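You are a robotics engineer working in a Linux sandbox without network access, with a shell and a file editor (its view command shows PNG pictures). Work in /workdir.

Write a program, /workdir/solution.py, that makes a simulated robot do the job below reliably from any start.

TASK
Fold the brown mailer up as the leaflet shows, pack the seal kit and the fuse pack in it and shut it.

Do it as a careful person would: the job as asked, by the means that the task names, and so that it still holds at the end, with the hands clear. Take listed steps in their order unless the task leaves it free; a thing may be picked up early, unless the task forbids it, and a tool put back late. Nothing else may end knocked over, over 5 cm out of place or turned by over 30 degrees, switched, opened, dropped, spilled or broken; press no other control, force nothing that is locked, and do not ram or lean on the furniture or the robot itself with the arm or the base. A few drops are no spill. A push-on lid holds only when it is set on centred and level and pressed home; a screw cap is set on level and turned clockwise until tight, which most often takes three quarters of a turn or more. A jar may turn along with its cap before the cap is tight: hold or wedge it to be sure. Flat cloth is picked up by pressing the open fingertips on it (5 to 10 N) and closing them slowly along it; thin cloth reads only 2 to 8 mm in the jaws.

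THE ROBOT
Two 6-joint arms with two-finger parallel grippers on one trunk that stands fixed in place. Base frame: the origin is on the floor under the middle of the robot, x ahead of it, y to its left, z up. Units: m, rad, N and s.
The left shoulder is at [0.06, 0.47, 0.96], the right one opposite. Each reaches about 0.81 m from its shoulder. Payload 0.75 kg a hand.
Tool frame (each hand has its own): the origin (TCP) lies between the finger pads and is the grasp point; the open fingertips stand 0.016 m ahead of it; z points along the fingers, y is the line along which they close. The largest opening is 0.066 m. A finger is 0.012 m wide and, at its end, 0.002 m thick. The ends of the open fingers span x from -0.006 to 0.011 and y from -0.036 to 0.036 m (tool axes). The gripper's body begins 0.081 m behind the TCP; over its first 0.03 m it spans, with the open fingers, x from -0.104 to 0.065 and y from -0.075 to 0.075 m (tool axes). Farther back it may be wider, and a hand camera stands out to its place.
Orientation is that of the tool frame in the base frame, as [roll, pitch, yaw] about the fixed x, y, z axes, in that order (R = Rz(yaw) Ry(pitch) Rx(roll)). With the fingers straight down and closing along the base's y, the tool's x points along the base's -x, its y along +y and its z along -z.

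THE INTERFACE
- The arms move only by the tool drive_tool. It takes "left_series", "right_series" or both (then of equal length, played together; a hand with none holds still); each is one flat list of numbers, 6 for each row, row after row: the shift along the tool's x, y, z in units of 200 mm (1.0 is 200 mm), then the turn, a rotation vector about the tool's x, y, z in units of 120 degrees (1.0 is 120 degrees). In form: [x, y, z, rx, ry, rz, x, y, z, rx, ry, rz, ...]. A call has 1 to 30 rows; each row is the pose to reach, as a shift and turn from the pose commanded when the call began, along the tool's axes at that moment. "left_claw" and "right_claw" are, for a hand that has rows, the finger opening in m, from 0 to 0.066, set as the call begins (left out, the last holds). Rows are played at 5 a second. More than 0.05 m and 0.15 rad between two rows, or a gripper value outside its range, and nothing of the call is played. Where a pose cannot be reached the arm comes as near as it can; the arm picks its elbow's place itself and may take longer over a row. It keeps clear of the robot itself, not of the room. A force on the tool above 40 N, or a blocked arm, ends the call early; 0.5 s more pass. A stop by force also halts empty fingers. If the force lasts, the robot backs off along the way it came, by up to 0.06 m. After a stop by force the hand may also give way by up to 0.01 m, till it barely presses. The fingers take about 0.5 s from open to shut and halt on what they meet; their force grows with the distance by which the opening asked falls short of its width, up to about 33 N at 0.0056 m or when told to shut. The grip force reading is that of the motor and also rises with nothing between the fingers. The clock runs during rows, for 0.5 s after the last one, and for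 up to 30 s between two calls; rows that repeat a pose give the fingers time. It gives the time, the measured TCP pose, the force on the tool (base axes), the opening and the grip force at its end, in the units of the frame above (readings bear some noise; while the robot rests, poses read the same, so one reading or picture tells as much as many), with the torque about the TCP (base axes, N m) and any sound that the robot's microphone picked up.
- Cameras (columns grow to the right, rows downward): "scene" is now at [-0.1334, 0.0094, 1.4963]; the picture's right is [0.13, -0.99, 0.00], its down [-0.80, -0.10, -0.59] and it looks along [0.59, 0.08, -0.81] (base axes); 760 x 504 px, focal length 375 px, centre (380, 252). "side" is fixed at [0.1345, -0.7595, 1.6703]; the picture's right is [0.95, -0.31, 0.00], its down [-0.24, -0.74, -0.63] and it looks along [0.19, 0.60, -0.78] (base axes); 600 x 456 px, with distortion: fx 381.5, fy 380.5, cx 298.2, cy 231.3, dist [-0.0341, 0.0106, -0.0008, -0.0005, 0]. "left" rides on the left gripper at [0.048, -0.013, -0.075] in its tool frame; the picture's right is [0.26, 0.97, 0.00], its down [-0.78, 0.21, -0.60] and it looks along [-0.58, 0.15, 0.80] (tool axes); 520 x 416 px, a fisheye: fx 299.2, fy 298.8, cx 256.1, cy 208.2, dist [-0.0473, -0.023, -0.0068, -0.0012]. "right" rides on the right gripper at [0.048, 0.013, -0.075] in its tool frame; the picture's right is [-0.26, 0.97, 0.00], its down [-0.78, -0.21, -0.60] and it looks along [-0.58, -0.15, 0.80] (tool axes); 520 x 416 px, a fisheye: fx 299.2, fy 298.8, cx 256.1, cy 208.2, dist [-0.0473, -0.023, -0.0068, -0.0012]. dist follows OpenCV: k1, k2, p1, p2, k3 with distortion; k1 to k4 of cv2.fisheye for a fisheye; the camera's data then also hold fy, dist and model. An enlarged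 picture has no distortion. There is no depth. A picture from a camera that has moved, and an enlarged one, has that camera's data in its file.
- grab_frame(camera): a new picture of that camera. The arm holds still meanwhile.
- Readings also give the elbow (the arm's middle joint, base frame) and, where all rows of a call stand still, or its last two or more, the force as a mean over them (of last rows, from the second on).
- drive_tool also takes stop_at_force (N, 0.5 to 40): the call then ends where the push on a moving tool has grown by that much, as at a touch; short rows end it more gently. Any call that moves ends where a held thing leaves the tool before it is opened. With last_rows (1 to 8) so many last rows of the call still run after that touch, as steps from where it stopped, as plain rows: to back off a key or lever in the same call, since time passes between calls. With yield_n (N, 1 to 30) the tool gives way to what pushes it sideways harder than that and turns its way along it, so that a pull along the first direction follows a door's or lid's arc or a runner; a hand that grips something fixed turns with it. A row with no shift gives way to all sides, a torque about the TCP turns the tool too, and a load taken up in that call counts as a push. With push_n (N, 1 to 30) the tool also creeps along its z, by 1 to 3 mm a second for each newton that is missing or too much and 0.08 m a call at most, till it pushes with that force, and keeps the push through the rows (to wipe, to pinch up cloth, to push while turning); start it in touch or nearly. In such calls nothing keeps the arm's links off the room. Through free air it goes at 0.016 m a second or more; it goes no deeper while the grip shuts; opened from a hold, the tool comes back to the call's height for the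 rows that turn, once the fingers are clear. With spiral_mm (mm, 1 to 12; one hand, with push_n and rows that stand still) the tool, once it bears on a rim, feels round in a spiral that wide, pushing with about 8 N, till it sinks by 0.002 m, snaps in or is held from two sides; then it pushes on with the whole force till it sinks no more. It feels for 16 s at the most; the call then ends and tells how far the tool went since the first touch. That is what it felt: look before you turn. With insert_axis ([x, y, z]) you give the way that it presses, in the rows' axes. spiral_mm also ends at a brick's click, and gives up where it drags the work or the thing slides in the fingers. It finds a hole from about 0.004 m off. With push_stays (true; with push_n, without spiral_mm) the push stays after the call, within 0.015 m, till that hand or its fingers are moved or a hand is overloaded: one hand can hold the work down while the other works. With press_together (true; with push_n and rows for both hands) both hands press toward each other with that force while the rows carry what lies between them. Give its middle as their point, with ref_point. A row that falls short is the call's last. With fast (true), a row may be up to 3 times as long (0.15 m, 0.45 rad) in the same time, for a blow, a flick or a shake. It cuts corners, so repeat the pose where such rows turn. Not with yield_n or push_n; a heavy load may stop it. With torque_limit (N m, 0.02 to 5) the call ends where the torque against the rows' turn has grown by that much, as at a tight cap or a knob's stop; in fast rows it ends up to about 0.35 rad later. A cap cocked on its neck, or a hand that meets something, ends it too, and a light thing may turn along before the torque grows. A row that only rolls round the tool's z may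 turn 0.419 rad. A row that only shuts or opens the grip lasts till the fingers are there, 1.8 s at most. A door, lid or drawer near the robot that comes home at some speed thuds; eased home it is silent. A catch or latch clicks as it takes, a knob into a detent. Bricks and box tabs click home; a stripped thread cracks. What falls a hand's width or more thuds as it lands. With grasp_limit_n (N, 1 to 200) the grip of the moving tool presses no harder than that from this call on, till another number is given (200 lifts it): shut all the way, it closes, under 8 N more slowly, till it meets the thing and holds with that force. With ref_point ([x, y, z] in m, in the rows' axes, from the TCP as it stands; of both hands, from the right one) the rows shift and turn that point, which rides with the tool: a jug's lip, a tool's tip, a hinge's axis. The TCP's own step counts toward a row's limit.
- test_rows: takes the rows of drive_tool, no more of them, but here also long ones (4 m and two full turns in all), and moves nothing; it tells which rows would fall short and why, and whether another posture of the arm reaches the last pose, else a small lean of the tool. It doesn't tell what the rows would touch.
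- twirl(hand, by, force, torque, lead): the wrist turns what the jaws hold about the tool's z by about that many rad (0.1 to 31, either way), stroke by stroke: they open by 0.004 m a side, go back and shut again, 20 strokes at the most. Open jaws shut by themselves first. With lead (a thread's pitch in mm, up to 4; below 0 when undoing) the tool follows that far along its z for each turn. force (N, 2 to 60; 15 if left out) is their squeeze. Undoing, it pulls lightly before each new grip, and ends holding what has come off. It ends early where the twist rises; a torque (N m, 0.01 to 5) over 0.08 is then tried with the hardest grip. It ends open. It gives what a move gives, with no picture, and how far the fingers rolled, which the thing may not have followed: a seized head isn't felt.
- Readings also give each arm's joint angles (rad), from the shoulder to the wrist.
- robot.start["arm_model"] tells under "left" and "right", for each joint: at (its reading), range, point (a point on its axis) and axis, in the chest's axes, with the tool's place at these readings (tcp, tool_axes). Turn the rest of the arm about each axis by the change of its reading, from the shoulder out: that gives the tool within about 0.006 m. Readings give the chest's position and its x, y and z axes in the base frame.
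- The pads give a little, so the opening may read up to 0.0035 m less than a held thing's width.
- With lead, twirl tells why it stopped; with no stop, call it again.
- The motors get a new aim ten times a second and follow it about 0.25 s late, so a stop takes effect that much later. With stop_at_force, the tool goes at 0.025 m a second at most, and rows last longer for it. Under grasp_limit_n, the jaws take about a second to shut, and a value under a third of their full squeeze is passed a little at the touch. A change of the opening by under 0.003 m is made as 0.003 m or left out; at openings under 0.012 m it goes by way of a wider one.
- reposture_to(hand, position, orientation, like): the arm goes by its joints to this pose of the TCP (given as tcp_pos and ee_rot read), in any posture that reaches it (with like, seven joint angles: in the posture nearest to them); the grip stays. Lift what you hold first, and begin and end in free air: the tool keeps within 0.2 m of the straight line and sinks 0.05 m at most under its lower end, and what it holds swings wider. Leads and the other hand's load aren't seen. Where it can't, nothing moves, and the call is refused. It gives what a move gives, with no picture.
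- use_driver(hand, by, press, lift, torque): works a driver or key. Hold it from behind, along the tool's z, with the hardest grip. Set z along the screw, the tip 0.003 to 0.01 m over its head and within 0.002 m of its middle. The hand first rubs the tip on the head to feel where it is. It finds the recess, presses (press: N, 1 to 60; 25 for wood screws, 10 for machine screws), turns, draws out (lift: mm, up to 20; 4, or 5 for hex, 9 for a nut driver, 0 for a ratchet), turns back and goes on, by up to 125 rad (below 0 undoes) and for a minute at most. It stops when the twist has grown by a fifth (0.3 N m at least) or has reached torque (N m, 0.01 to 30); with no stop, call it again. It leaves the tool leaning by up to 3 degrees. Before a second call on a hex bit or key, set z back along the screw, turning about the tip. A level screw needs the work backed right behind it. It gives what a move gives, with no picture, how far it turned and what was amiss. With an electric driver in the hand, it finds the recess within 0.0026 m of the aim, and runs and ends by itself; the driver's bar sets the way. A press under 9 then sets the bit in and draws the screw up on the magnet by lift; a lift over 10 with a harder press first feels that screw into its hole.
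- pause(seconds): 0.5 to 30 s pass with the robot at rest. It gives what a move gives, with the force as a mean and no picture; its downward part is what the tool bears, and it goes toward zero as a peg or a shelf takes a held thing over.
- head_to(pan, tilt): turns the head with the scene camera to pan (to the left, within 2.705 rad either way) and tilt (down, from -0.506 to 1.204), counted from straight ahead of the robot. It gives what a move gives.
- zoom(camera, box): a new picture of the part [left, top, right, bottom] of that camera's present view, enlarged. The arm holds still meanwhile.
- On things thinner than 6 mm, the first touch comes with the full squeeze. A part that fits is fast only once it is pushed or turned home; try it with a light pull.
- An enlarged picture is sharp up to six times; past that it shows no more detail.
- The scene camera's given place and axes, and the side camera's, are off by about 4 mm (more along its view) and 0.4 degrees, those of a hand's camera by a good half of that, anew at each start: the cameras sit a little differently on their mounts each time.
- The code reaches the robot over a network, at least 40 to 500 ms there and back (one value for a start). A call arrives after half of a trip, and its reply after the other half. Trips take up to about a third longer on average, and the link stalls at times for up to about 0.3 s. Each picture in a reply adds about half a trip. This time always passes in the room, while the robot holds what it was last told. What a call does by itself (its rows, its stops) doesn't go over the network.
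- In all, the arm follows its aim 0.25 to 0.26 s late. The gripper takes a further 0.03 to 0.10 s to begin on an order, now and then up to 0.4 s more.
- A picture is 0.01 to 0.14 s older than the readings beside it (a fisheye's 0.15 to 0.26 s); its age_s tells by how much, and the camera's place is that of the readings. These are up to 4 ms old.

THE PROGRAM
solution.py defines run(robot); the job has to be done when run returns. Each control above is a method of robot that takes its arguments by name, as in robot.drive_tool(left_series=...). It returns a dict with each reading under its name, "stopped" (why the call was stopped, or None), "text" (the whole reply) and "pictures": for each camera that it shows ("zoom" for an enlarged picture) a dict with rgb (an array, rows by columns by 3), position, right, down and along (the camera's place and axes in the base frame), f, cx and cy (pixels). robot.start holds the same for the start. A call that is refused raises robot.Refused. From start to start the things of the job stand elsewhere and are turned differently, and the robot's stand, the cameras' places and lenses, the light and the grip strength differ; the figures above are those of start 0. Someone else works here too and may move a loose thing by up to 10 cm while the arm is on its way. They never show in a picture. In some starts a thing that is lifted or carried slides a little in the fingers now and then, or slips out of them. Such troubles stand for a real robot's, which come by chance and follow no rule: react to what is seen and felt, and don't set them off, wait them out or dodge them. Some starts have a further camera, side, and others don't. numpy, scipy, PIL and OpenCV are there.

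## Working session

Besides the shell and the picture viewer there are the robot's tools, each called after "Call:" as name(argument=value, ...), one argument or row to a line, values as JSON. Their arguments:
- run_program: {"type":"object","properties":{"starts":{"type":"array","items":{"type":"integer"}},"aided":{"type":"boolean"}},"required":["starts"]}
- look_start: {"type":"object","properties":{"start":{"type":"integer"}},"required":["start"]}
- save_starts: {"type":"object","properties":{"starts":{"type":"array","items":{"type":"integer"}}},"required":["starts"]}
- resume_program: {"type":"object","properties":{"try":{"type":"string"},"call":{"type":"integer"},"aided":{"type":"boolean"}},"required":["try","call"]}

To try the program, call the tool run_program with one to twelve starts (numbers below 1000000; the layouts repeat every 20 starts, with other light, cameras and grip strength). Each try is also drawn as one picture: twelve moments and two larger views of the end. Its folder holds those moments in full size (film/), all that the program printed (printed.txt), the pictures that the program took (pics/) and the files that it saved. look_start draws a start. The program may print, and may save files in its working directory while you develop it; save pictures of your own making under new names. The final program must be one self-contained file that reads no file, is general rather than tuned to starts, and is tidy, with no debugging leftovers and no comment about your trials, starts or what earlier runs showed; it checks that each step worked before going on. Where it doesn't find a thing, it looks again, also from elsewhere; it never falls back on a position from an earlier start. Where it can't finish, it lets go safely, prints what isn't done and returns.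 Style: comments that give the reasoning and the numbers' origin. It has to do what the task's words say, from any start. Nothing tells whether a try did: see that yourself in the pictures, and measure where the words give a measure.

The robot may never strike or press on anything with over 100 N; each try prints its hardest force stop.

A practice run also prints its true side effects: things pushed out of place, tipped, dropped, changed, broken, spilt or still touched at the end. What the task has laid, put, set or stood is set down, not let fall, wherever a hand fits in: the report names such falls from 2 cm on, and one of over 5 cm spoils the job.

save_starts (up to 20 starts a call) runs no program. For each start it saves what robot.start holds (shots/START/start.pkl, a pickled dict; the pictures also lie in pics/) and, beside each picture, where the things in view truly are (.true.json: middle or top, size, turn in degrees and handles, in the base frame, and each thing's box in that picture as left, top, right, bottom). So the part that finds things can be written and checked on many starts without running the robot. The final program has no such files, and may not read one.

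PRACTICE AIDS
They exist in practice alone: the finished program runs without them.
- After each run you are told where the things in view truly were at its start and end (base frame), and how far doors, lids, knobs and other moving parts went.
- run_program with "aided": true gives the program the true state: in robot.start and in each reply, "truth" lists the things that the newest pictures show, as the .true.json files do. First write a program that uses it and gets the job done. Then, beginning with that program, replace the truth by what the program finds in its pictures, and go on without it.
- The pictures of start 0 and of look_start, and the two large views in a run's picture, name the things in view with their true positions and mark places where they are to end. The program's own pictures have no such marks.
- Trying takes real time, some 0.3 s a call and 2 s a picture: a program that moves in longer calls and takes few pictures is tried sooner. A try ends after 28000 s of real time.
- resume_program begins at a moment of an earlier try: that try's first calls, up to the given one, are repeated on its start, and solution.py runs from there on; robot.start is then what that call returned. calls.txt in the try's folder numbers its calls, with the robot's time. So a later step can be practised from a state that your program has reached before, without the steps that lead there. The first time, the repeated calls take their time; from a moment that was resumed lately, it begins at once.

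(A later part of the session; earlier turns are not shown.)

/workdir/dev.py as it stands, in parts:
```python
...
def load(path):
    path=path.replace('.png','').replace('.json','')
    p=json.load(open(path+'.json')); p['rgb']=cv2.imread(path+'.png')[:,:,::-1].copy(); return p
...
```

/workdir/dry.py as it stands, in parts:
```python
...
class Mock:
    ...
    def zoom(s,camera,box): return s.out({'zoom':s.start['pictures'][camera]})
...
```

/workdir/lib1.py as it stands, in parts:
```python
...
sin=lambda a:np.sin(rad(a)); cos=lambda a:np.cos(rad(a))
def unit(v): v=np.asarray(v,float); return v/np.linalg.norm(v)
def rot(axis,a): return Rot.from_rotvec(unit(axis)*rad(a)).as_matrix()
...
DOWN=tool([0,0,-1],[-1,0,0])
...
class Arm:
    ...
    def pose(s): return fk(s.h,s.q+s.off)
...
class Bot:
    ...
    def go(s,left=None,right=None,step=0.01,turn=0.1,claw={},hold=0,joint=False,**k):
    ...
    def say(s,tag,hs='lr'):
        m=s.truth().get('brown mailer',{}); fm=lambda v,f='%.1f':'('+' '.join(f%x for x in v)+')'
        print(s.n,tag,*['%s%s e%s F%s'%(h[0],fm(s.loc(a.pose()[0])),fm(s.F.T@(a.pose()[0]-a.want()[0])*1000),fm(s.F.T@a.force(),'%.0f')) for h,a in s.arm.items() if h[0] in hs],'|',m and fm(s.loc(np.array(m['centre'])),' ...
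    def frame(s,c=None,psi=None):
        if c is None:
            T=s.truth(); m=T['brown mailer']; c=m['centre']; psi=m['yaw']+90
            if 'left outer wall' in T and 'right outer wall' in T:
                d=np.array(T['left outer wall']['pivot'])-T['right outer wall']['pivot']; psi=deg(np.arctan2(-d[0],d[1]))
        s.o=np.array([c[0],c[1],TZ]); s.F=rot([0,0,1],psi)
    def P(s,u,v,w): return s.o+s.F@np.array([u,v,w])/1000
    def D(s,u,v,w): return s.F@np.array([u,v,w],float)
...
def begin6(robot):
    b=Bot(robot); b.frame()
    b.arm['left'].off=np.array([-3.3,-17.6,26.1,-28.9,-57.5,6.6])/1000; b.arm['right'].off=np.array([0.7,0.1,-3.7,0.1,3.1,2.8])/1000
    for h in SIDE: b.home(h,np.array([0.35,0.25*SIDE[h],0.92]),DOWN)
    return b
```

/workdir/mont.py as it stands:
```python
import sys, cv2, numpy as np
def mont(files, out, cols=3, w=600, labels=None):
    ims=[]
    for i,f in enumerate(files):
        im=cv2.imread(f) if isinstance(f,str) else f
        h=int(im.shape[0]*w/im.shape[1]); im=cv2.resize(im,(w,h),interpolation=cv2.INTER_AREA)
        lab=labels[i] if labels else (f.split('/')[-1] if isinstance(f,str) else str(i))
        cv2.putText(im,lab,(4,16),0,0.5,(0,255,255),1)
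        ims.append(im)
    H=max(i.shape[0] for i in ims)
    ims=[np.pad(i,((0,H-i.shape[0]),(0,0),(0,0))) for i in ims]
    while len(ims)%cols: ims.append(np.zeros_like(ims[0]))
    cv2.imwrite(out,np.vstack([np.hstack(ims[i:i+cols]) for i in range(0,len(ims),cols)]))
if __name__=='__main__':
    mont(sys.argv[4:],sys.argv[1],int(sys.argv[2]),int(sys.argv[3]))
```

```bash
cd /workdir && cat e1.py dry.py dev.py fit0.py last.sh; ls runs; ls start0/pics
```

```text
def run(robot):
    b=begin6(robot); P=b.P; D=b.D
    RL=b.T([0,-0.5,-1],[0,-1,0])
    b.go(left=(P(0,40,30),RL),claw={'left':0.066},joint=True,step=0.02)
    b.go(left=[(P(0,40,8),RL),(P(0,40,6),RL,D(0,0,-16))],step=0.003); b.say('hold','l')
    b.zoom('scene',P(0,-130,10),0.1)
    def low(R,w): return min((R@[x,y,0] for x in(-.006,.006) for y in(-w/2-0.002,w/2+0.002)),key=lambda v:v[2])[2]
    for part in('side','ear'):
      for tilt,lean,yaw,w,F in((5,0,0,.066,5),(5,0,0,.066,2),(15,0,0,.066,5),(8,25,6,.066,5),(3,0,0,0,5),(10,0,0,0,5)):
        R=b.F@rot([0,0,1],-yaw)@rot([0,1,0],-lean)@rot([1,0,0],tilt)@DOWN
        u,v=(0,-229) if part=='side' else (85,-150)
        def W(dv,z,f=(0,0,0)):
            o=R[:,1]*(w/2 if w else -0.002); o[2]=-low(R,w); return (P(u,v+dv,z)+o,R,D(*f))
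        def H():
            T=b.truth(); a=np.cumsum([T['right '+n]['now'] for n in('outer wall','wall top','inner wall')])
            h=np.dot([63,7,61],sin(a)) if part=='side' else 55*sin(T['right back ear']['now'])+26*sin(T['back wall']['now'])
            p,Rm=b.arm['right'].pose(); return '%.1f/%.1f'%(h,(p[2]+low(Rm,w)-TZ)*1000)
        b.go(right=W(-12,25),joint=True,claw={'right':w},step=0.02)
        b.go(right=W(-6,5),step=0.005)
        b.go(right=W(-5,0,(0,0,-1)),step=0.002)
        b.go(right=W(0,0,(0,F,-0.5)),step=0.001); o=[H()]
        b.go(right=W(0.5,10,(0,F,-0.5)),step=0.003); o.append(H())
        for t in(1,2,4): b.keep(robot.pause(seconds=t)); o.append(H())
        print(part,tilt,lean,w,F,o)
        b.go(right=W(-12,12))
import sys, pickle, json, runpy, numpy as np
from kin import *
class Mock:
    class Refused(Exception): pass
    def __init__(s,st):
        s.start=pickle.load(open(f'shots/{st}/start.pkl','rb')); s.start['truth']=json.load(open(f'shots/{st}/pics/000_scene.true.json'))['things']
        s.q={h:joints(s.start,h) for h in SIDE}; s.n=0; s.t=0
    def out(s,pics={}):
        r=dict(s.start); r['pictures']=pics; s.n+=1
        for h in SIDE:
            q=s.q[h]; p,R=fk(h,q); g=-SIDE[h]; r[h+'_tcp_pos']=p-0.016*R[:,2]; r[h+'_ee_rot']=Rot.from_matrix(R).as_euler('xyz'); r[h+'_joint angles']=[g*q[0],q[1],0,q[2],g*q[3],q[4],g*q[5]]
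        return r
    def reposture_to(s,hand,position,orientation,like=None):
        R=Rot.from_euler('xyz',orientation).as_matrix(); s.q[hand]=ik(hand,position+0.016*R[:,2],R); return s.out()
    def drive_tool(s,**k):
        for h in SIDE:
            if h+'_series' not in k: continue
            p0,R0=fk(h,s.q[h]); p0=p0-0.016*R0[:,2]; pp,RR=p0,R0; w=set()
            for r in np.reshape(k[h+'_series'],(-1,6)):
                p=p0+R0@r[:3]*0.2; R=R0@Rot.from_rotvec(r[3:]*np.radians(120)).as_matrix(); q=s.q[h]=ik(h,p+0.016*R[:,2],R,s.q[h])
                if np.linalg.norm(p-pp)>0.05 or Rot.from_matrix(RR.T@R).magnitude()>0.15: w.add('row too long')
                pp,RR=p,R
                if abs(q[4])<0.15: w.add('singular')
                B=p+np.array([[x,y,z] for x in(-.03,.025) for y in(-.075,.075) for z in(-.075,-.1)]+[[.065,0,-.08],[-.115,.02,-.11],[-.115,-.02,-.11]])@R.T
                if ((B[:,0]<0.19)&(B[:,2]<0.845)).any(): w.add('deck')
                if B[:,2].min()<0.765: w.add('low body')
            if w: print('   DRY',s.n+1,h,w)
        return s.out()
    def grab_frame(s,camera): return s.out({camera:s.start['pictures'][camera]})
    def zoom(s,camera,box): return s.out({'zoom':s.start['pictures'][camera]})
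    def pause(s,seconds): return s.out()
    def head_to(s,pan,tilt): return s.out()
import builtins; pr=print
def q(*a,**k):
    if a and isinstance(a[0],str) and ('LIMIT' in a[0] or 'DRY' in a[0]): pr(*a,**k)
builtins.print=q
m=Mock(int(sys.argv[1]) if len(sys.argv)>1 else 6); runpy.run_path('solution.py')['run'](m); pr('dry ok',m.n,'calls')
import numpy as np, cv2, json, pickle, glob
from scipy.spatial.transform import Rotation as Rot
from mont import mont
def load(path):
    path=path.replace('.png','').replace('.json','')
    p=json.load(open(path+'.json')); p['rgb']=cv2.imread(path+'.png')[:,:,::-1].copy(); return p
def project(p,P):
    P=np.asarray(P,float); d=P-np.array(p['position'])
    x=d@np.array(p['right']); y=d@np.array(p['down']); z=d@np.array(p['along'])
    m=p.get('model'); f=p['f']; fy=p.get('fy',f)
    if m=='fisheye':
        r=np.hypot(x,y)+1e-12; th=np.arctan2(r,z); k=p['dist']; t2=th*th
        td=th*(1+t2*(k[0]+t2*(k[1]+t2*(k[2]+t2*k[3])))); td=np.where(th>1.25,9,td); a=x/r*td; b=y/r*td
    else:
        a=x/z; b=y/z
        if m=='radial':
            k1,k2,p1,p2,k3=p['dist']; r2=a*a+b*b; g=1+r2*(k1+r2*(k2+r2*k3))
            a,b=a*g+2*p1*a*b+p2*(r2+2*a*a), b*g+p1*(r2+2*b*b)+2*p2*a*b
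    return np.stack([p['cx']+f*a,p['cy']+fy*b],-1)
def ray(p,uv):
    uv=np.asarray(uv,float).reshape(-1,1,2); f=p['f']; K=np.array([[f,0,p['cx']],[0,p.get('fy',f),p['cy']],[0,0,1]])
    m=p.get('model')
    if m=='fisheye': n=cv2.fisheye.undistortPoints(uv,K,np.array(p['dist']))
    else: n=cv2.undistortPoints(uv,K,np.array(p.get('dist',[0,0,0,0,0]),float))
    n=n.reshape(-1,2)
    d=n[:,:1]*np.array(p['right'])+n[:,1:]*np.array(p['down'])+np.array(p['along'])
    return d/np.linalg.norm(d,axis=1,keepdims=True)
def onz(p,uv,z):
    d=ray(p,uv); o=np.array(p['position']); return o+d*((z-o[2])/d[:,2:])
def rect(p,x0,x1,y0,y1,z,res,c=(0,0),yaw=0):
    X,Y=np.meshgrid(np.arange(x1,x0,-res),np.arange(y1,y0,-res),indexing='ij')
    cs,sn=np.cos(yaw),np.sin(yaw)
    P=np.stack([c[0]+cs*X-sn*Y,c[1]+sn*X+cs*Y,np.full_like(X,z)],-1)
    uv=project(p,P).astype(np.float32)
    return cv2.remap(p['rgb'],uv[...,0],uv[...,1],cv2.INTER_LINEAR)
def grid(im,x1,y1,res,step=0.05):
    im=im.copy(); H,W=im.shape[:2]
    for x in np.arange(np.floor(x1/step)*step,x1-H*res,-step):
        r=int(round((x1-x)/res)); cv2.line(im,(0,r),(W,r),(0,255,0),1); cv2.putText(im,'%.2f'%x,(0,r-2),0,0.4,(0,255,255))
    for y in np.arange(np.floor(y1/step)*step,y1-W*res,-step):
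        c=int(round((y1-y)/res)); cv2.line(im,(c,0),(c,H),(0,255,0),1); cv2.putText(im,'%.2f'%y,(c+2,10),0,0.4,(0,255,255))
    return im
def save(f,im): cv2.imwrite(f,im[:,:,::-1] if im.ndim==3 else im)
from dev import *; from kin import *
np.set_printoptions(suppress=True,linewidth=200,precision=1)
H=[(-111.5,0),(-114.5,7.5),(-122,10.5),(-122,95),(-120,95),(-117.5,125),(-104,150),(-66,150),(-62,146),None,(-60.5,150),(-60.5,161.3),(-56.5,161.3),(-53.5,229),(-42,229),None,(-19,229),(19,229),None,(42,229),(53.5,229),(56.5,161.3),(60.5,161.3),(60.5,150),None,(62,146),(66,150),(104,150),(117.5,125),(119,105),None,(130,106),(138,115),(148,124),(160,133),(173,140.5),(211,140.5),(229.5,87),(236.5,87),(236.5,81.5),(270.5,81.5),(279,80),(286,75),(291,68),(292.5,59.5),(292.5,0),None,(18.5,89),(18.5,93.5),None,(20,93.5),(41,93.5),None,(41,89),(20,89),None,(-41,93.5),(-20,93.5),None,(-20,89),(-41,89)]
PT=[];NM=[];slot=False
for a,b in zip(H,H[1:]):
    if a is None or b is None: continue
    a=np.array(a,float);b=np.array(b,float);L=np.linalg.norm(b-a);n=int(round(L/4))
    if L<5: continue
    t=(b-a)/L; nn=np.array([-t[1],t[0]])
    if 88<a[1]<94 and abs(a[0])<50: nn=-nn
    for k in range(n):
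        p=a+(b-a)*(k+.5)/n
        for s in(1,-1): PT.append([p[0],s*p[1],3]);NM.append([nn[0],s*nn[1],0])
PT=np.array(PT)/1000;NM=np.array(NM)
def fit(pic,f,x,sig,widths=(25,15,8,5,3,3)):
    g=cv2.GaussianBlur(pic['rgb'].astype(np.float32).mean(2),(0,0),0.8); x=np.array(x,float);x0=x.copy()
    for w in widths:
        uv=project(pic,f(x,PT)); T=np.cross(NM,[0,0,1]); t=project(pic,f(x,PT+T*1e-3))-uv; o=project(pic,f(x,PT+NM*1e-3))-uv
        n=np.c_[-t[:,1],t[:,0]]; n/=np.linalg.norm(n,axis=1)[:,None]+1e-9; n*=np.sign((n*o).sum(1))[:,None]
        s=np.arange(-w-1,w+1.01,0.5); S=(uv[:,None]+n[:,None]*s[None,:,None]-0.5).astype(np.float32)
        pr=cv2.remap(g,S[...,0],S[...,1],cv2.INTER_LINEAR,borderMode=cv2.BORDER_REPLICATE); d=pr[:,:-2]-pr[:,2:]
        k=np.clip(d.argmax(1),1,d.shape[1]-2); i=np.arange(len(k)); a,b,c=d[i,k-1],d[i,k],d[i,k+1]
        off=s[1:-1][k]+0.25*np.clip((a-c)/(a-2*b+c-1e-6),-2,2)
        Hh,W=g.shape; ok=(b>12)&(uv[:,0]>5)&(uv[:,1]>5)&(uv[:,0]<W-5)&(uv[:,1]<Hh-5)
        if pic.get('model')=='fisheye': ok&=np.hypot(uv[:,0]-pic['cx'],uv[:,1]-pic['cy'])<265
        tg=uv+n*off[:,None]
        for it in range(5):
            res=lambda x:((project(pic,f(x,PT[ok]))-tg[ok])*n[ok]).sum(1)
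            r=res(x); J=np.array([(res(x+e*1e-5)-r)/1e-5 for e in np.eye(len(x))]).T
            wt=1/(1+(r/max(0.7,w/5))**2)**(1 if it<2 else 2); x-=np.linalg.solve(J.T@(J*wt[:,None])+np.diag(1/sig**2),J.T@(wt*r)+(x-x0)/sig**2)
    return x,(np.abs(r)<1).sum(),ok.sum(),np.median(np.abs(r))
if __name__=='__main__':
 out={}
 for st in (6,14):
  D=pickle.load(open(f'runs/008_start{st}/log.pkl','rb'))
  T={t['name']:t for t in json.load(open(f'shots/{st}/pics/000_scene.true.json'))['things']}; m=T['brown mailer']; d=np.array(T['brown mailer left inner wall']['centre'])-m['centre']; psi=np.arctan2(-d[0],d[1])
  x0=[*m['centre'][:2],psi]; W=lambda x,P:P@Rz(x[2]).T+[x[0],x[1],0.74]
  x,*z=fit(D['zoom'],W,x0,np.array([.1,.1,.1])); print(st,'scene',(x-x0)*[1000,1000,57.3],z)
  for l in D['log']:
    if l['pic'] is None: continue
    h=l['h'];r=l['r']; Rm=Rot.from_euler('xyz',r[h+'_ee_rot']).as_matrix(); pm=r[h+'_tcp_pos']+0.016*Rm[:,2]
    f=lambda x,P:(W(x0,P)-pm-x[:3])@Rot.from_rotvec(x[3:]).as_matrix()+pm
    x,*z=fit(l['pic'],f,np.zeros(6),np.array([.01]*3+[.1]*3),(40,30,20,12,8,5,3,3)); q=ik(h,pm,Rm,joints(r,h)); J=fk(h,q,True)[2]
    out.setdefault((st,h),[]).append((q,x,z))
    print(h[0],'dp',x[:3]*1000,'dr',x[3:]*57.3,'dq',np.linalg.solve(J,x)*1000,'q',q,z[0],z[1],'%.2f'%z[2])
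 pickle.dump(out,open('tmp/err.pkl','wb'))
#!/bin/bash
# last.sh cols width [first] [count] : montage of the newest run's pictures
cd /workdir; date; D=${D:-$(ls -d runs/* | sort -V | tail -1)}; echo $D
python mont.py tmp/a.png ${1:-3} ${2:-520} $(ls $D/pics/*.png | grep -v /000_ | sort -V | tail -n +${3:-1} | head -${4:-24})
002_start0
003_start6
004_start6
005_start6
006_start6
007_start14
007_start6
007_start9
008_start0
008_start14
008_start6
009_start6
010_start6
011_start6
012_start6
000_left.json
000_left.png
000_right.json
000_right.png
000_scene.json
000_scene.png
000_side.json
000_side.png
```

View /workdir/start0/pics/000_scene.png

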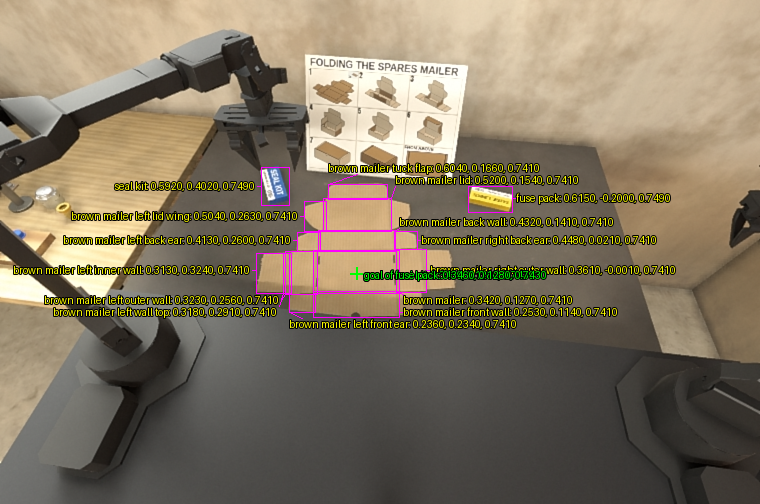

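```bash
cd /workdir && python -c "
import json
d=json.load(open('shots/6/pics/000_scene.true.json'))
for k,v in d.items():
    if k!='things': print(k,v)
for t in d['things']: print(t)
"; ls tmp | head -50; ls runs/012_start6 runs/012_start6/pics runs/012_start6/film
```

```text
time_s 0.0
{'name': 'brown mailer', 'centre': [0.343, -0.005, 0.741], 'size': [0.196, 0.118, 0.003], 'yaw': -83.0, 'tilt': 0, 'foot_top_z': [0.74, 0.743], 'box': [370, 240, 442, 277]}
{'name': 'seal kit', 'centre': [0.539, 0.279, 0.749], 'size': [0.125, 0.052, 0.019], 'yaw': 55.0, 'tilt': 0, 'foot_top_z': [0.74, 0.759], 'box': [301, 181, 340, 212]}
{'name': 'brown mailer inside', 'top': [0.347, -0.004, 0.743], 'size': [0.152, 0.091], 'yaw': -83.0}
{'name': 'fuse pack', 'centre': [0.5, -0.23, 0.749], 'size': [0.11, 0.048, 0.018], 'yaw': -88.0, 'tilt': 0, 'foot_top_z': [0.74, 0.758], 'box': [464, 211, 504, 229]}
{'name': 'brown mailer left outer wall', 'centre': [0.327, 0.124, 0.741], 'moves': 'turns', 'axis': [0.99, 0.12, 0.0], 'pivot': [0.331, 0.093, 0.741], 'now': -0.0, 'shut_open': [90.0, 0.0], 'box': [346, 240, 370, 277]}
{'name': 'brown mailer left wall top', 'centre': [0.323, 0.159, 0.741], 'moves': 'turns', 'axis': [0.99, 0.12, 0.0], 'pivot': [0.323, 0.155, 0.741], 'now': 0.0, 'shut_open': [90.0, 0.0], 'box': [344, 242, 348, 276]}
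{'name': 'brown mailer left inner wall', 'centre': [0.318, 0.193, 0.741], 'handles': [[0.315, 0.216, 0.741]], 'moves': 'turns', 'axis': [0.99, 0.12, 0.0], 'pivot': [0.322, 0.162, 0.741], 'now': 0.0, 'shut_open': [90.0, 0.0], 'box': [321, 242, 346, 276]}
{'name': 'brown mailer left back ear', 'centre': [0.416, 0.126, 0.741], 'handles': [[0.41, 0.146, 0.741]], 'moves': 'turns', 'axis': [0.99, 0.12, 0.0], 'pivot': [0.422, 0.1, 0.741], 'now': 0.0, 'shut_open': [90.0, 0.0], 'box': [352, 224, 371, 240]}
{'name': 'brown mailer left front ear', 'centre': [0.239, 0.104, 0.741], 'handles': [[0.241, 0.125, 0.741]], 'moves': 'turns', 'axis': [0.99, 0.12, 0.0], 'pivot': [0.241, 0.078, 0.741], 'now': -0.0, 'shut_open': [90.0, 0.0], 'box': [350, 277, 371, 293]}
{'name': 'brown mailer back wall', 'centre': [0.433, 0.006, 0.741], 'moves': 'turns', 'axis': [0.12, -0.99, 0.0], 'pivot': [0.401, 0.002, 0.741], 'now': -0.0, 'shut_open': [90.0, 0.0], 'box': [371, 223, 437, 241]}
{'name': 'brown mailer front wall', 'centre': [0.253, -0.016, 0.741], 'moves': 'turns', 'axis': [-0.12, 0.99, 0.0], 'pivot': [0.284, -0.012, 0.741], 'now': 0.0, 'shut_open': [90.0, 0.0], 'box': [371, 276, 444, 298]}
{'name': 'brown mailer left lid wing', 'centre': [0.508, 0.127, 0.741], 'handles': [[0.517, 0.151, 0.741]], 'moves': 'turns', 'axis': [0.99, 0.12, 0.0], 'pivot': [0.509, 0.103, 0.741], 'now': 0.0, 'shut_open': [90.0, 0.0], 'box': [357, 197, 374, 223]}
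{'name': 'brown mailer lid', 'centre': [0.521, 0.017, 0.741], 'moves': 'turns', 'axis': [0.12, -0.99, 0.0], 'pivot': [0.464, 0.01, 0.741], 'now': -0.0, 'shut_open': [90.0, 0.0], 'box': [374, 195, 432, 224]}
{'name': 'brown mailer right outer wall', 'centre': [0.359, -0.134, 0.741], 'moves': 'turns', 'axis': [-0.99, -0.12, 0.0], 'pivot': [0.355, -0.103, 0.741], 'now': -0.0, 'shut_open': [90.0, 0.0], 'box': [438, 240, 466, 277]}
{'name': 'brown mailer right back ear', 'centre': [0.446, -0.114, 0.741], 'handles': [[0.445, -0.135, 0.741]], 'moves': 'turns', 'axis': [-0.99, -0.12, 0.0], 'pivot': [0.445, -0.088, 0.741], 'now': 0.0, 'shut_open': [90.0, 0.0], 'box': [435, 224, 455, 240]}
{'name': 'brown mailer right front ear', 'centre': [0.269, -0.136, 0.741], 'handles': [[0.275, -0.156, 0.741]], 'moves': 'turns', 'axis': [-0.99, -0.12, 0.0], 'pivot': [0.264, -0.11, 0.741], 'now': -0.0, 'shut_open': [90.0, 0.0], 'box': [441, 277, 464, 297]}
a.png
b.png
err.pkl
runs/012_start6:
calls.txt
film
film.png
pics
printed.txt
solution.py

runs/012_start6/film:
00_0s.png
01_20s.png
02_34s.png
03_55s.png
04_72s.png
05_93s.png
06_108s.png
07_131s.png
08_156s.png
09_187s.png
10_209s.png
11_241s.png

runs/012_start6/pics:
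000_left.json
000_left.png
000_right.json
000_right.png
000_scene.json
000_scene.png
000_side.json
000_side.png
006_zoom.json
006_zoom.png
```

```bash
cd /workdir && ls runs/002_start0/pics pics | head -60; python - <<'E'
import json,numpy as np
for s in range(20):
    T={t['name']:t for t in json.load(open(f'shots/{s}/pics/000_scene.true.json'))['things']}
    import glob
    for f in glob.glob(f'shots/{s}/pics/*.true.json'):
        for t in json.load(open(f))['things']: T.setdefault(t['name'],t)
    m=T['brown mailer']; psi=m['yaw']+90; psi=(psi+90)%180-90
    c,sn=np.cos(np.radians(psi)),np.sin(np.radians(psi))
    o=[]
    for n in('seal kit','fuse pack'):
        if n in T:
            t=T[n]; d=np.array(t['centre'][:2])-m['centre'][:2]; o.append((t['centre'][:2],t['yaw'],'uv',int(1000*(c*d[0]+sn*d[1])),int(1000*(-sn*d[0]+c*d[1]))))
    print(s,m['centre'][:2],psi,o,len(glob.glob(f'shots/{s}/pics/*.png')))
E
```

```text
pics:

runs/002_start0/pics:
000_left.json
000_left.png
000_right.json
000_right.png
000_scene.json
000_scene.png
000_side.json
000_side.png
001_zoom.json
001_zoom.png
002_zoom.json
002_zoom.png
003_zoom.json
003_zoom.png
004_zoom.json
004_zoom.png
005_zoom.json
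005_zoom.png
006_zoom.json
006_zoom.png
007_zoom.json
007_zoom.png
008_zoom.json
008_zoom.png
009_zoom.json
009_zoom.png
010_zoom.json
010_zoom.png
011_zoom.json
011_zoom.png
012_zoom.json
012_zoom.png
013_zoom.json
013_zoom.png
014_zoom.json
014_zoom.png
0 [0.342, 0.127] 8.0 [([0.592, 0.402], -153.0, 'uv', 285, 237), ([0.615, -0.2], 79.0, 'uv', 224, -361)] 4
1 [0.298, -0.002] -24.0 [([0.359, 0.281], -19.0, 'uv', -59, 283), ([0.522, -0.251], -89.0, 'uv', 305, -136)] 4
2 [0.313, 0.0] -19.0 [([0.562, 0.228], -3.0, 'uv', 161, 296), ([0.493, -0.415], 44.0, 'uv', 305, -333)] 4
3 [0.366, 0.125] 30.0 [([0.358, 0.451], 67.0, 'uv', 156, 286), ([0.369, -0.286], -44.0, 'uv', -202, -357)] 4
4 [0.33, 0.01] 26.0 [([0.354, 0.376], 33.0, 'uv', 182, 318), ([0.53, -0.116], -173.0, 'uv', 124, -200)] 4
5 [0.34, -0.038] -19.0 [([0.382, 0.306], -161.0, 'uv', -72, 338), ([0.386, -0.385], 60.0, 'uv', 156, -313)] 4
6 [0.343, -0.005] 7.0 [([0.539, 0.279], 55.0, 'uv', 229, 257), ([0.5, -0.23], -88.0, 'uv', 128, -242)] 4
7 [0.255, 0.046] -3.0 [([0.406, 0.366], -92.0, 'uv', 134, 327), ([0.429, -0.212], -117.0, 'uv', 187, -248)] 4
8 [0.254, -0.029] 24.0 [([0.517, 0.317], 60.0, 'uv', 380, 209), ([0.529, -0.331], 45.0, 'uv', 128, -387)] 4
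9 [0.305, 0.026] 3.0 [([0.524, 0.311], -143.0, 'uv', 233, 273), ([0.54, -0.284], -165.0, 'uv', 218, -321)] 4
10 [0.287, -0.03] 4.0 [([0.477, 0.238], -106.0, 'uv', 208, 254), ([0.519, -0.291], 26.0, 'uv', 213, -276)] 4
11 [0.266, 0.01] -28.0 [([0.43, 0.32], 166.0, 'uv', 0, 350), ([0.39, -0.283], -93.0, 'uv', 247, -200)] 4
12 [0.288, 0.045] 19.0 [([0.411, 0.334], -50.0, 'uv', 210, 233), ([0.569, -0.243], -163.0, 'uv', 171, -363)] 4
13 [0.322, -0.071] -24.0 [([0.513, 0.271], 22.0, 'uv', 35, 390), ([0.477, -0.379], 128.0, 'uv', 266, -218)] 4
14 [0.329, 0.047] -8.0 [([0.545, 0.277], 99.0, 'uv', 181, 257), ([0.546, -0.152], -3.0, 'uv', 242, -166)] 4
15 [0.281, 0.03] -33.0 [([0.475, 0.332], 13.0, 'uv', -1, 358), ([0.377, -0.275], 151.0, 'uv', 246, -203)] 4
16 [0.274, 0.038] -2.0 [([0.419, 0.271], -175.0, 'uv', 136, 237), ([0.56, -0.213], 98.0, 'uv', 294, -240)] 4
17 [0.266, -0.059] 1.0 [([0.507, 0.209], -45.0, 'uv', 245, 263), ([0.466, -0.397], -132.0, 'uv', 194, -341)] 4
18 [0.326, 0.144] -9.0 [([0.476, 0.375], 82.0, 'uv', 112, 251), ([0.485, -0.337], 172.0, 'uv', 232, -450)] 4
19 [0.33, -0.055] -20.0 [([0.551, 0.283], -20.0, 'uv', 92, 393), ([0.49, -0.304], 56.0, 'uv', 235, -179)] 4
```

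```bash
cd /workdir && D=runs/002_start0 ./last.sh 3 500 1 10
```

```text
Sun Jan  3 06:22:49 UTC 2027
runs/002_start0
```

View /workdir/tmp/a.png

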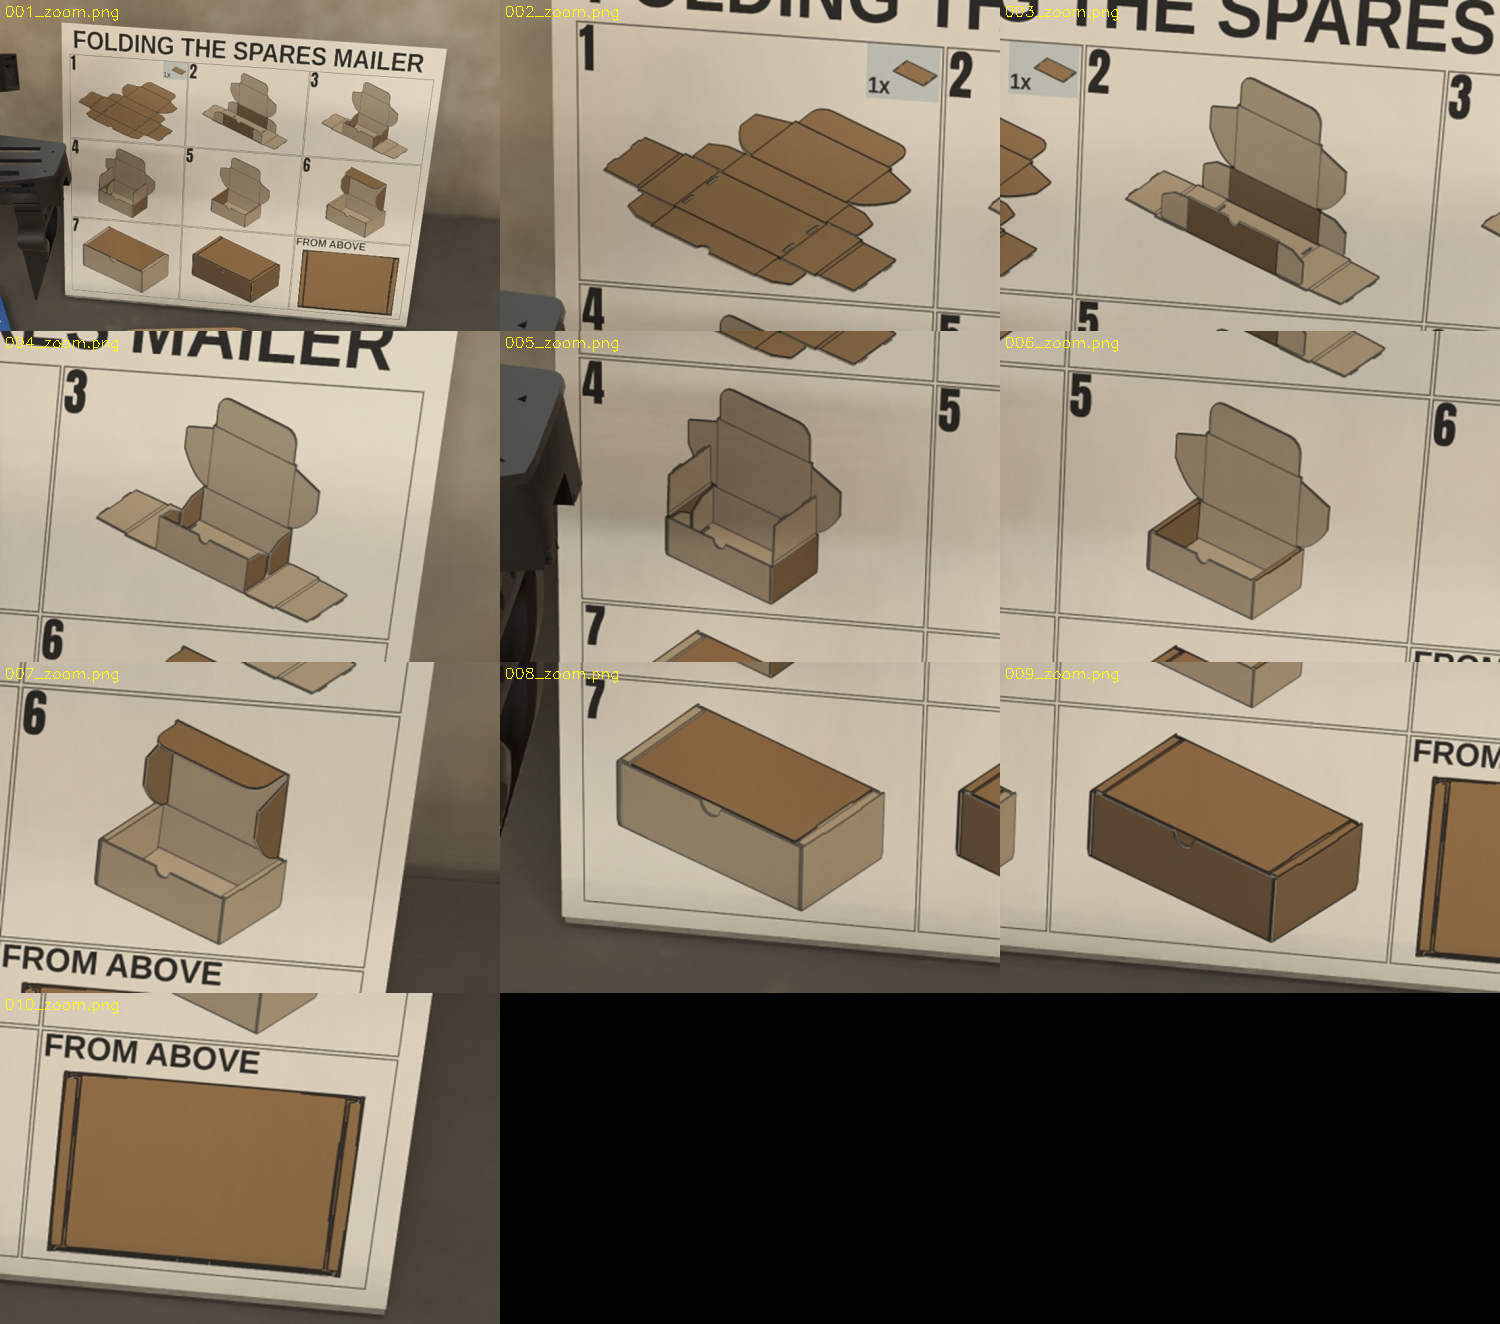

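```bash
cd /workdir && cat >> lib1.py <<'E'
def low(R,w): return min((R@[x,y,0] for x in(-.006,.006) for y in(-w/2-0.002,w/2+0.002)),key=lambda v:v[2])[2]
def finger(b,R,push,w=0.066):
    s=np.sign(R[:,1]@b.D(*push)); o=R[:,1]*s*(w/2 if w else -0.002); o[2]=-low(R,w)
    return lambda u,v,z,f=(0,0,0):(b.P(u,v,z)+o,R,b.D(*f))
E
cat > e1.py <<'E'
def run(robot):
    b=begin6(robot); P=b.P; D=b.D
    RR=b.T([0,0.6,-1],[0,1,0])
    b.go(right=(P(10,-60,30),RR),claw={'right':0.066},joint=True,step=0.02)
    b.go(right=[(P(10,-60,8),RR),(P(10,-60,6),RR,D(0,0,-16))],step=0.003); b.say('hold','r')
    b.zoom('scene',P(150,60,10),0.1)
    R=b.F@rot([0,0,1],6)@rot([0,1,0],-20)@rot([1,0,0],-10)@DOWN
    W=finger(b,R,(0,-1,0))
    b.go(left=W(192,155,25),joint=True,claw={'left':0.066},step=0.02)
    b.go(left=W(192,147,5),step=0.005)
    b.go(left=W(192,146,0,(0,0,-1)),step=0.002)
    b.go(left=W(192,140.5,0,(0,-3,-0.5)),step=0.001); b.say('push','l')
    for a in(4,8,12,18,25,35,45):
        b.go(left=W(59+133*cos(a),140,133*sin(a),(0,-3,0)),step=0.004); b.say(a,'l')
        if a in(12,25,45): b.zoom('side',P(130,60,40),0.17); b.zoom('scene',P(150,60,30),0.1)
    b.go(left=W(59+133*cos(a),170,133*sin(a)),step=0.004); b.say('rel','l')
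E
cat kin.py lib1.py e1.py > solution.py; python dry.py
```

```text
dry ok 23 calls
```

Call:
run_program(
  starts=[6],
  aided=true,
)

```text
start 6: the program ran to its end; ended at 34 s after 23 calls; force stops 0; side effects: spares mailer is still touched; picture: runs/013_start6/film.png
truly, at the start (base frame, m): brown mailer middle [0.343, -0.005, 0.741], turned -83.0 degrees; seal kit middle [0.539, 0.279, 0.749], turned 55.0 degrees; brown mailer inside top [0.347, -0.004, 0.743], turned -83.0 degrees; fuse pack middle [0.5, -0.23, 0.749], turned -88.0 degrees; brown mailer left outer wall middle [0.327, 0.124, 0.741], turned to -0.0 degrees (shut 90.0, open 0.0); brown mailer left wall top middle [0.323, 0.159, 0.741], turned to 0.0 degrees (shut 90.0, open 0.0); brown mailer left inner wall middle [0.318, 0.193, 0.741], turned to 0.0 degrees (shut 90.0, open 0.0); brown mailer left back ear middle [0.416, 0.126, 0.741], turned to 0.0 degrees (shut 90.0, open 0.0); brown mailer left front ear middle [0.239, 0.104, 0.741], turned to -0.0 degrees (shut 90.0, open 0.0); brown mailer back wall middle [0.433, 0.006, 0.741], turned to -0.0 degrees (shut 90.0, open 0.0); brown mailer front wall middle [0.253, -0.016, 0.741], turned to 0.0 degrees (shut 90.0, open 0.0); brown mailer left lid wing middle [0.508, 0.127, 0.741], turned to 0.0 degrees (shut 90.0, open 0.0); brown mailer lid middle [0.521, 0.017, 0.741], turned to -0.0 degrees (shut 90.0, open 0.0); brown mailer right outer wall middle [0.359, -0.134, 0.741], turned to -0.0 degrees (shut 90.0, open 0.0); brown mailer right back ear middle [0.446, -0.114, 0.741], turned to 0.0 degrees (shut 90.0, open 0.0); brown mailer right front ear middle [0.269, -0.136, 0.741], turned to -0.0 degrees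 (shut 90.0, open 0.0)
truly, at the end (base frame, m): brown mailer middle [0.343, -0.004, 0.741], turned -83.0 degrees; seal kit middle [0.539, 0.279, 0.749], turned 55.0 degrees; brown mailer inside top [0.347, -0.004, 0.743], turned -83.0 degrees; fuse pack middle [0.5, -0.23, 0.749], turned -88.0 degrees; brown mailer right outer wall middle [0.358, -0.133, 0.742], turned to 0.3 degrees (shut 90.0, open 0.0); brown mailer right wall top middle [0.362, -0.168, 0.742], turned to -0.2 degrees (shut 90.0, open 0.0); brown mailer right back ear middle [0.445, -0.114, 0.742], turned to 0.0 degrees (shut 90.0, open 0.0); brown mailer back wall middle [0.433, 0.006, 0.741], turned to -0.0 degrees (shut 90.0, open 0.0); brown mailer right front ear middle [0.268, -0.135, 0.742], turned to 0.2 degrees (shut 90.0, open 0.0); brown mailer front wall middle [0.253, -0.015, 0.742], turned to 0.0 degrees (shut 90.0, open 0.0); brown mailer left lid wing middle [0.509, 0.126, 0.742], turned to 0.4 degrees (shut 90.0, open 0.0); brown mailer left back ear middle [0.417, 0.127, 0.742], turned to 0.0 degrees (shut 90.0, open 0.0); brown mailer right inner wall middle [0.366, -0.202, 0.742], turned to -0.1 degrees (shut 90.0, open 0.0); brown mailer right lid wing middle [0.535, -0.093, 0.742], turned to 0.0 degrees (shut 90.0, open 0.0); brown mailer lid middle [0.521, 0.017, 0.742], turned to 0.1 degrees (shut 90.0, open 0.0); brown mailer left outer wall middle [0.328, 0.125, 0.742], turned to 0.2 degrees (shut 90.0, open 0.0)
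truly, parts that move: brown mailer left outer wall turns from 90 (shut) to 0 (open) degrees: -0 at the start, -0 to 0.2 on the way, 0.2 at the end; brown mailer left wall top turns from 90 (shut) to 0 (open) degrees: 0 at the start, 0 to 0 on the way, -0 at the end; brown mailer left inner wall turns from 90 (shut) to 0 (open) degrees: 0 at the start, 0 to 0 on the way, -0 at the end; brown mailer left back ear turns from 90 (shut) to 0 (open) degrees: 0 at the start, 0 to 0 on the way, 0 at the end; brown mailer left front ear turns from 90 (shut) to 0 (open) degrees: -0 at the start, -0 to -0 on the way, -0 at the end; brown mailer back wall turns from 90 (shut) to 0 (open) degrees: -0 at the start, -0 to 0.2 on the way, -0 at the end; brown mailer front wall turns from 90 (shut) to 0 (open) degrees: 0 at the start, 0 to 0 on the way, 0 at the end; brown mailer left lid wing turns from 90 (shut) to 0 (open) degrees: 0 at the start, 0 to 4.9 on the way, 0.4 at the end
4 hold r(8.4 -61.2 3.8) e(-1.6 -1.2 -2.2) F(0 -0 -11) | (0 0 1) -83.0  
9 push l(193.4 105.4 10.7) e(-0.1 -2.6 2.9) F(1 -4 -4) | (0 0 1) -83.0  
10 4 l(192.5 105.1 15.7) e(-0.6 -2.4 -1.3) F(-1 -2 4) | (0 0 1) -83.0  llw=5
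11 8 l(181.1 95.5 26.4) e(-11.1 -11.9 0.1) F(3 -2 -6) | (0 1 1) -83.0  
12 12 l(181.6 95.3 37.5) e(-8.9 -12.2 2.1) F(3 -2 -4) | (0 1 1) -83.0  
15 18 l(180.4 96.5 50.9) e(-6.5 -10.9 2.1) F(1 -1 -1) | (0 1 1) -83.0  
16 25 l(173.5 96.9 65.0) e(-7.5 -10.6 1.0) F(-0 0 1) | (0 1 1) -83.0  
19 35 l(162.4 96.8 85.9) e(-7.0 -10.7 1.9) F(-1 1 1) | (0 1 1) -83.0  
20 45 l(148.9 97.2 104.2) e(-5.6 -10.2 2.4) F(-1 0 1) | (0 1 1) -83.0  
23 rel l(155.2 135.9 102.8) e(0.7 -1.6 1.0) F(0 -0 1) | (0 1 1) -83.0
```

```bash
cd /workdir && cat >> lib1.py <<'E'
def edge(b,h,R,u,v,n,F,gap=6,w=0.066):
    n=unit(n); W=finger(b,R,n,w); G=lambda wp,**k:b.go(**{h:wp},**k); at=lambda d,z,f=(0,0,0):W(u-n[0]*d,v-n[1]*d,z,f)
    G(at(gap,30),joint=True,claw={h:w},step=0.02); G(at(gap,5),step=0.005); G(at(gap,-1,(0,0,-1)),step=0.002)
    z0=(b.arm[h].pose()[0]-at(gap,0)[0])[2]*1000
    G(at(0,z0,n*F+[0,0,-0.5]),step=0.001)
    e=b.F.T@(b.arm[h].pose()[0]-at(0,0)[0])*1000; print('edge',e.round(1),round(z0,1))
    return lambda u,v,z,f=(0,0,0):W(u+e[0],v+e[1],z+e[2],f)
E
cat > e1.py <<'E'
def run(robot):
    b=begin6(robot); P=b.P; D=b.D
    RR=b.T([0,0.6,-1],[0,1,0])
    b.go(right=(P(10,-60,30),RR),claw={'right':0.066},joint=True,step=0.02)
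    b.go(right=[(P(10,-60,8),RR),(P(10,-60,4),RR,D(0,0,-20))],step=0.003); b.say('hold','r')
    b.zoom('scene',P(150,60,10),0.1)
    R=b.F@rot([0,0,1],3)@rot([0,1,0],-12)@rot([1,0,0],-10)@DOWN
    W=edge(b,'left',R,192,140.5,(0,-1,0),6)
    for a in(2,4,8,12,18,25):
        b.go(left=W(59+133*cos(a),139,133*sin(a),(0,-6,0)),step=0.004); b.say(a,'l')
        if a in(12,25): b.zoom('side',P(130,60,40),0.17); b.zoom('scene',P(150,60,30),0.1)
    b.go(left=W(59+133*cos(a),170,133*sin(a)),step=0.004); b.say('rel','l')
    b.frame()
    R=b.F@rot([0,1,0],5)@rot([0,0,1],-90)@DOWN
    b.go(left=W(150,170,100))
    W=edge(b,'left',R,119,112,(-1,0,0),6,gap=5)
    for a in(5,10,20,30,40,50):
        b.go(left=W(59+60*cos(a),112,60*sin(a),(-6*cos(a),0,0)),step=0.004); b.say(a,'l')
        if a in(10,30,50): b.zoom('side',P(130,60,40),0.17); b.zoom('scene',P(150,60,30),0.1)
    b.go(left=W(59+60*cos(a),190,60*sin(a)),step=0.004); b.say('rel','l')
E
cat kin.py lib1.py e1.py > solution.py; python dry.py
```

```text
dry ok 38 calls
```

Call:
run_program(
  starts=[6],
  aided=true,
)

```text
start 6: the program ran to its end; ended at 56 s after 38 calls; force stops 0; side effects: spares mailer is still touched; picture: runs/014_start6/film.png
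truly, at the start (base frame, m): brown mailer middle [0.343, -0.005, 0.741], turned -83.0 degrees; seal kit middle [0.539, 0.279, 0.749], turned 55.0 degrees; brown mailer inside top [0.347, -0.004, 0.743], turned -83.0 degrees; fuse pack middle [0.5, -0.23, 0.749], turned -88.0 degrees; brown mailer left outer wall middle [0.327, 0.124, 0.741], turned to -0.0 degrees (shut 90.0, open 0.0); brown mailer left wall top middle [0.323, 0.159, 0.741], turned to 0.0 degrees (shut 90.0, open 0.0); brown mailer left inner wall middle [0.318, 0.193, 0.741], turned to 0.0 degrees (shut 90.0, open 0.0); brown mailer left back ear middle [0.416, 0.126, 0.741], turned to 0.0 degrees (shut 90.0, open 0.0); brown mailer left front ear middle [0.239, 0.104, 0.741], turned to -0.0 degrees (shut 90.0, open 0.0); brown mailer back wall middle [0.433, 0.006, 0.741], turned to -0.0 degrees (shut 90.0, open 0.0); brown mailer front wall middle [0.253, -0.016, 0.741], turned to 0.0 degrees (shut 90.0, open 0.0); brown mailer left lid wing middle [0.508, 0.127, 0.741], turned to 0.0 degrees (shut 90.0, open 0.0); brown mailer lid middle [0.521, 0.017, 0.741], turned to -0.0 degrees (shut 90.0, open 0.0); brown mailer right outer wall middle [0.359, -0.134, 0.741], turned to -0.0 degrees (shut 90.0, open 0.0); brown mailer right back ear middle [0.446, -0.114, 0.741], turned to 0.0 degrees (shut 90.0, open 0.0); brown mailer right front ear middle [0.269, -0.136, 0.741], turned to -0.0 degrees (shut 90.0, open 0.0)
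truly, at the end (base frame, m): brown mailer middle [0.341, -0.005, 0.741], turned -82.0 degrees; seal kit middle [0.539, 0.279, 0.749], turned 55.0 degrees; brown mailer inside top [0.345, -0.004, 0.743], turned -82.0 degrees; fuse pack middle [0.5, -0.23, 0.749], turned -88.0 degrees; brown mailer right outer wall middle [0.359, -0.133, 0.742], turned to 0.0 degrees (shut 90.0, open 0.0); brown mailer left inner wall middle [0.313, 0.193, 0.742], turned to -0.0 degrees (shut 90.0, open 0.0); brown mailer left back ear middle [0.412, 0.128, 0.742], turned to 0.0 degrees (shut 90.0, open 0.0); brown mailer right back ear middle [0.446, -0.112, 0.742], turned to 0.0 degrees (shut 90.0, open 0.0); brown mailer right wall top middle [0.364, -0.168, 0.742], turned to -0.0 degrees (shut 90.0, open 0.0); brown mailer left wall top middle [0.318, 0.159, 0.742], turned to 0.0 degrees (shut 90.0, open 0.0); brown mailer back wall middle [0.431, 0.008, 0.741], turned to -0.0 degrees (shut 90.0, open 0.0); brown mailer right front ear middle [0.27, -0.137, 0.742], turned to 0.0 degrees (shut 90.0, open 0.0); brown mailer left outer wall middle [0.323, 0.124, 0.742], turned to 0.0 degrees (shut 90.0, open 0.0); brown mailer front wall middle [0.252, -0.017, 0.742], turned to 0.0 degrees (shut 90.0, open 0.0); brown mailer right inner wall middle [0.369, -0.202, 0.742], turned to -0.0 degrees (shut 90.0, open 0.0); brown mailer left lid wing middle [0.504, 0.13, 0.743], turned to 3.2 degrees (shut 90.0, open 0.0)
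truly, parts that move: brown mailer left outer wall turns from 90 (shut) to 0 (open) degrees: -0 at the start, -0 to -0 on the way, 0 at the end; brown mailer left wall top turns from 90 (shut) to 0 (open) degrees: 0 at the start, 0 to 0 on the way, 0 at the end; brown mailer left inner wall turns from 90 (shut) to 0 (open) degrees: 0 at the start, 0 to 0 on the way, -0 at the end; brown mailer left back ear turns from 90 (shut) to 0 (open) degrees: 0 at the start, 0 to 8.6 on the way, 0 at the end; brown mailer left front ear turns from 90 (shut) to 0 (open) degrees: -0 at the start, -0 to -0 on the way, -0 at the end; brown mailer back wall turns from 90 (shut) to 0 (open) degrees: -0 at the start, -0 to 6.6 on the way, -0 at the end; brown mailer front wall turns from 90 (shut) to 0 (open) degrees: 0 at the start, 0 to 0 on the way, 0 at the end; brown mailer left lid wing turns from 90 (shut) to 0 (open) degrees: 0 at the start, 0 to 14.2 on the way, 3.2 at the end
4 hold r(9.2 -60.3 3.7) e(-0.8 -0.3 -0.3) F(1 1 -15) | (0 0 1) -83.0  
edge [-2.7 -3.9  2.7] 2.4
10 2 l(190.3 104.0 11.8) e(0.6 1.4 -2.7) F(-1 -4 8) | (0 0 1) -83.0  llw=2
11 4 l(191.3 102.9 18.2) e(1.9 0.3 -0.9) F(-2 -4 8) | (0 0 1) -83.0  llw=9
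12 8 l(190.3 102.2 27.9) e(1.9 -0.4 -0.5) F(-6 -0 13) | (0 0 1) -83.0  bw=2 llw=14 lid=1
13 12 l(167.7 80.7 38.3) e(-19.2 -21.9 0.8) F(1 -1 1) | (0 0 1) -83.0  llw=3
16 18 l(167.4 80.2 53.1) e(-15.9 -22.4 2.1) F(1 -1 -2) | (0 0 1) -83.0  llw=3
17 25 l(161.9 79.9 70.8) e(-15.4 -22.6 4.7) F(2 -2 -4) | (0 0 1) -83.0  llw=3
20 rel l(176.3 133.7 66.0) e(-1.0 0.1 -0.1) F(-2 2 6) | (0 0 1) -83.0  llw=3
edge [0.5 1.  3. ] 1.9
26 5 l(84.4 114.2 11.1) e(-2.0 1.2 -0.2) F(-6 1 -8) | (-1 0 1) -82.0  bw=4 lbe=5 llw=3
27 10 l(83.2 114.7 15.4) e(-2.5 1.6 -1.0) F(-6 1 -9) | (-2 0 1) -82.0  bw=7 lbe=9 llw=3
30 20 l(57.6 101.0 24.4) e(-25.4 -12.0 -2.1) F(1 0 3) | (-2 0 1) -82.0  llw=3
31 30 l(56.3 102.7 33.7) e(-22.3 -10.3 -2.3) F(0 -0 -1) | (-2 0 1) -82.0  llw=3
34 40 l(53.3 104.0 42.9) e(-19.3 -9.0 -1.7) F(0 -0 -1) | (-2 0 1) -82.0  llw=3
35 50 l(47.7 106.0 49.8) e(-17.5 -7.0 -2.2) F(1 -1 -2) | (-2 0 1) -82.0  llw=3
38 rel l(65.3 191.6 52.4) e(0.1 0.5 0.4) F(-0 0 0) | (-2 0 1) -82.0  llw=3
```

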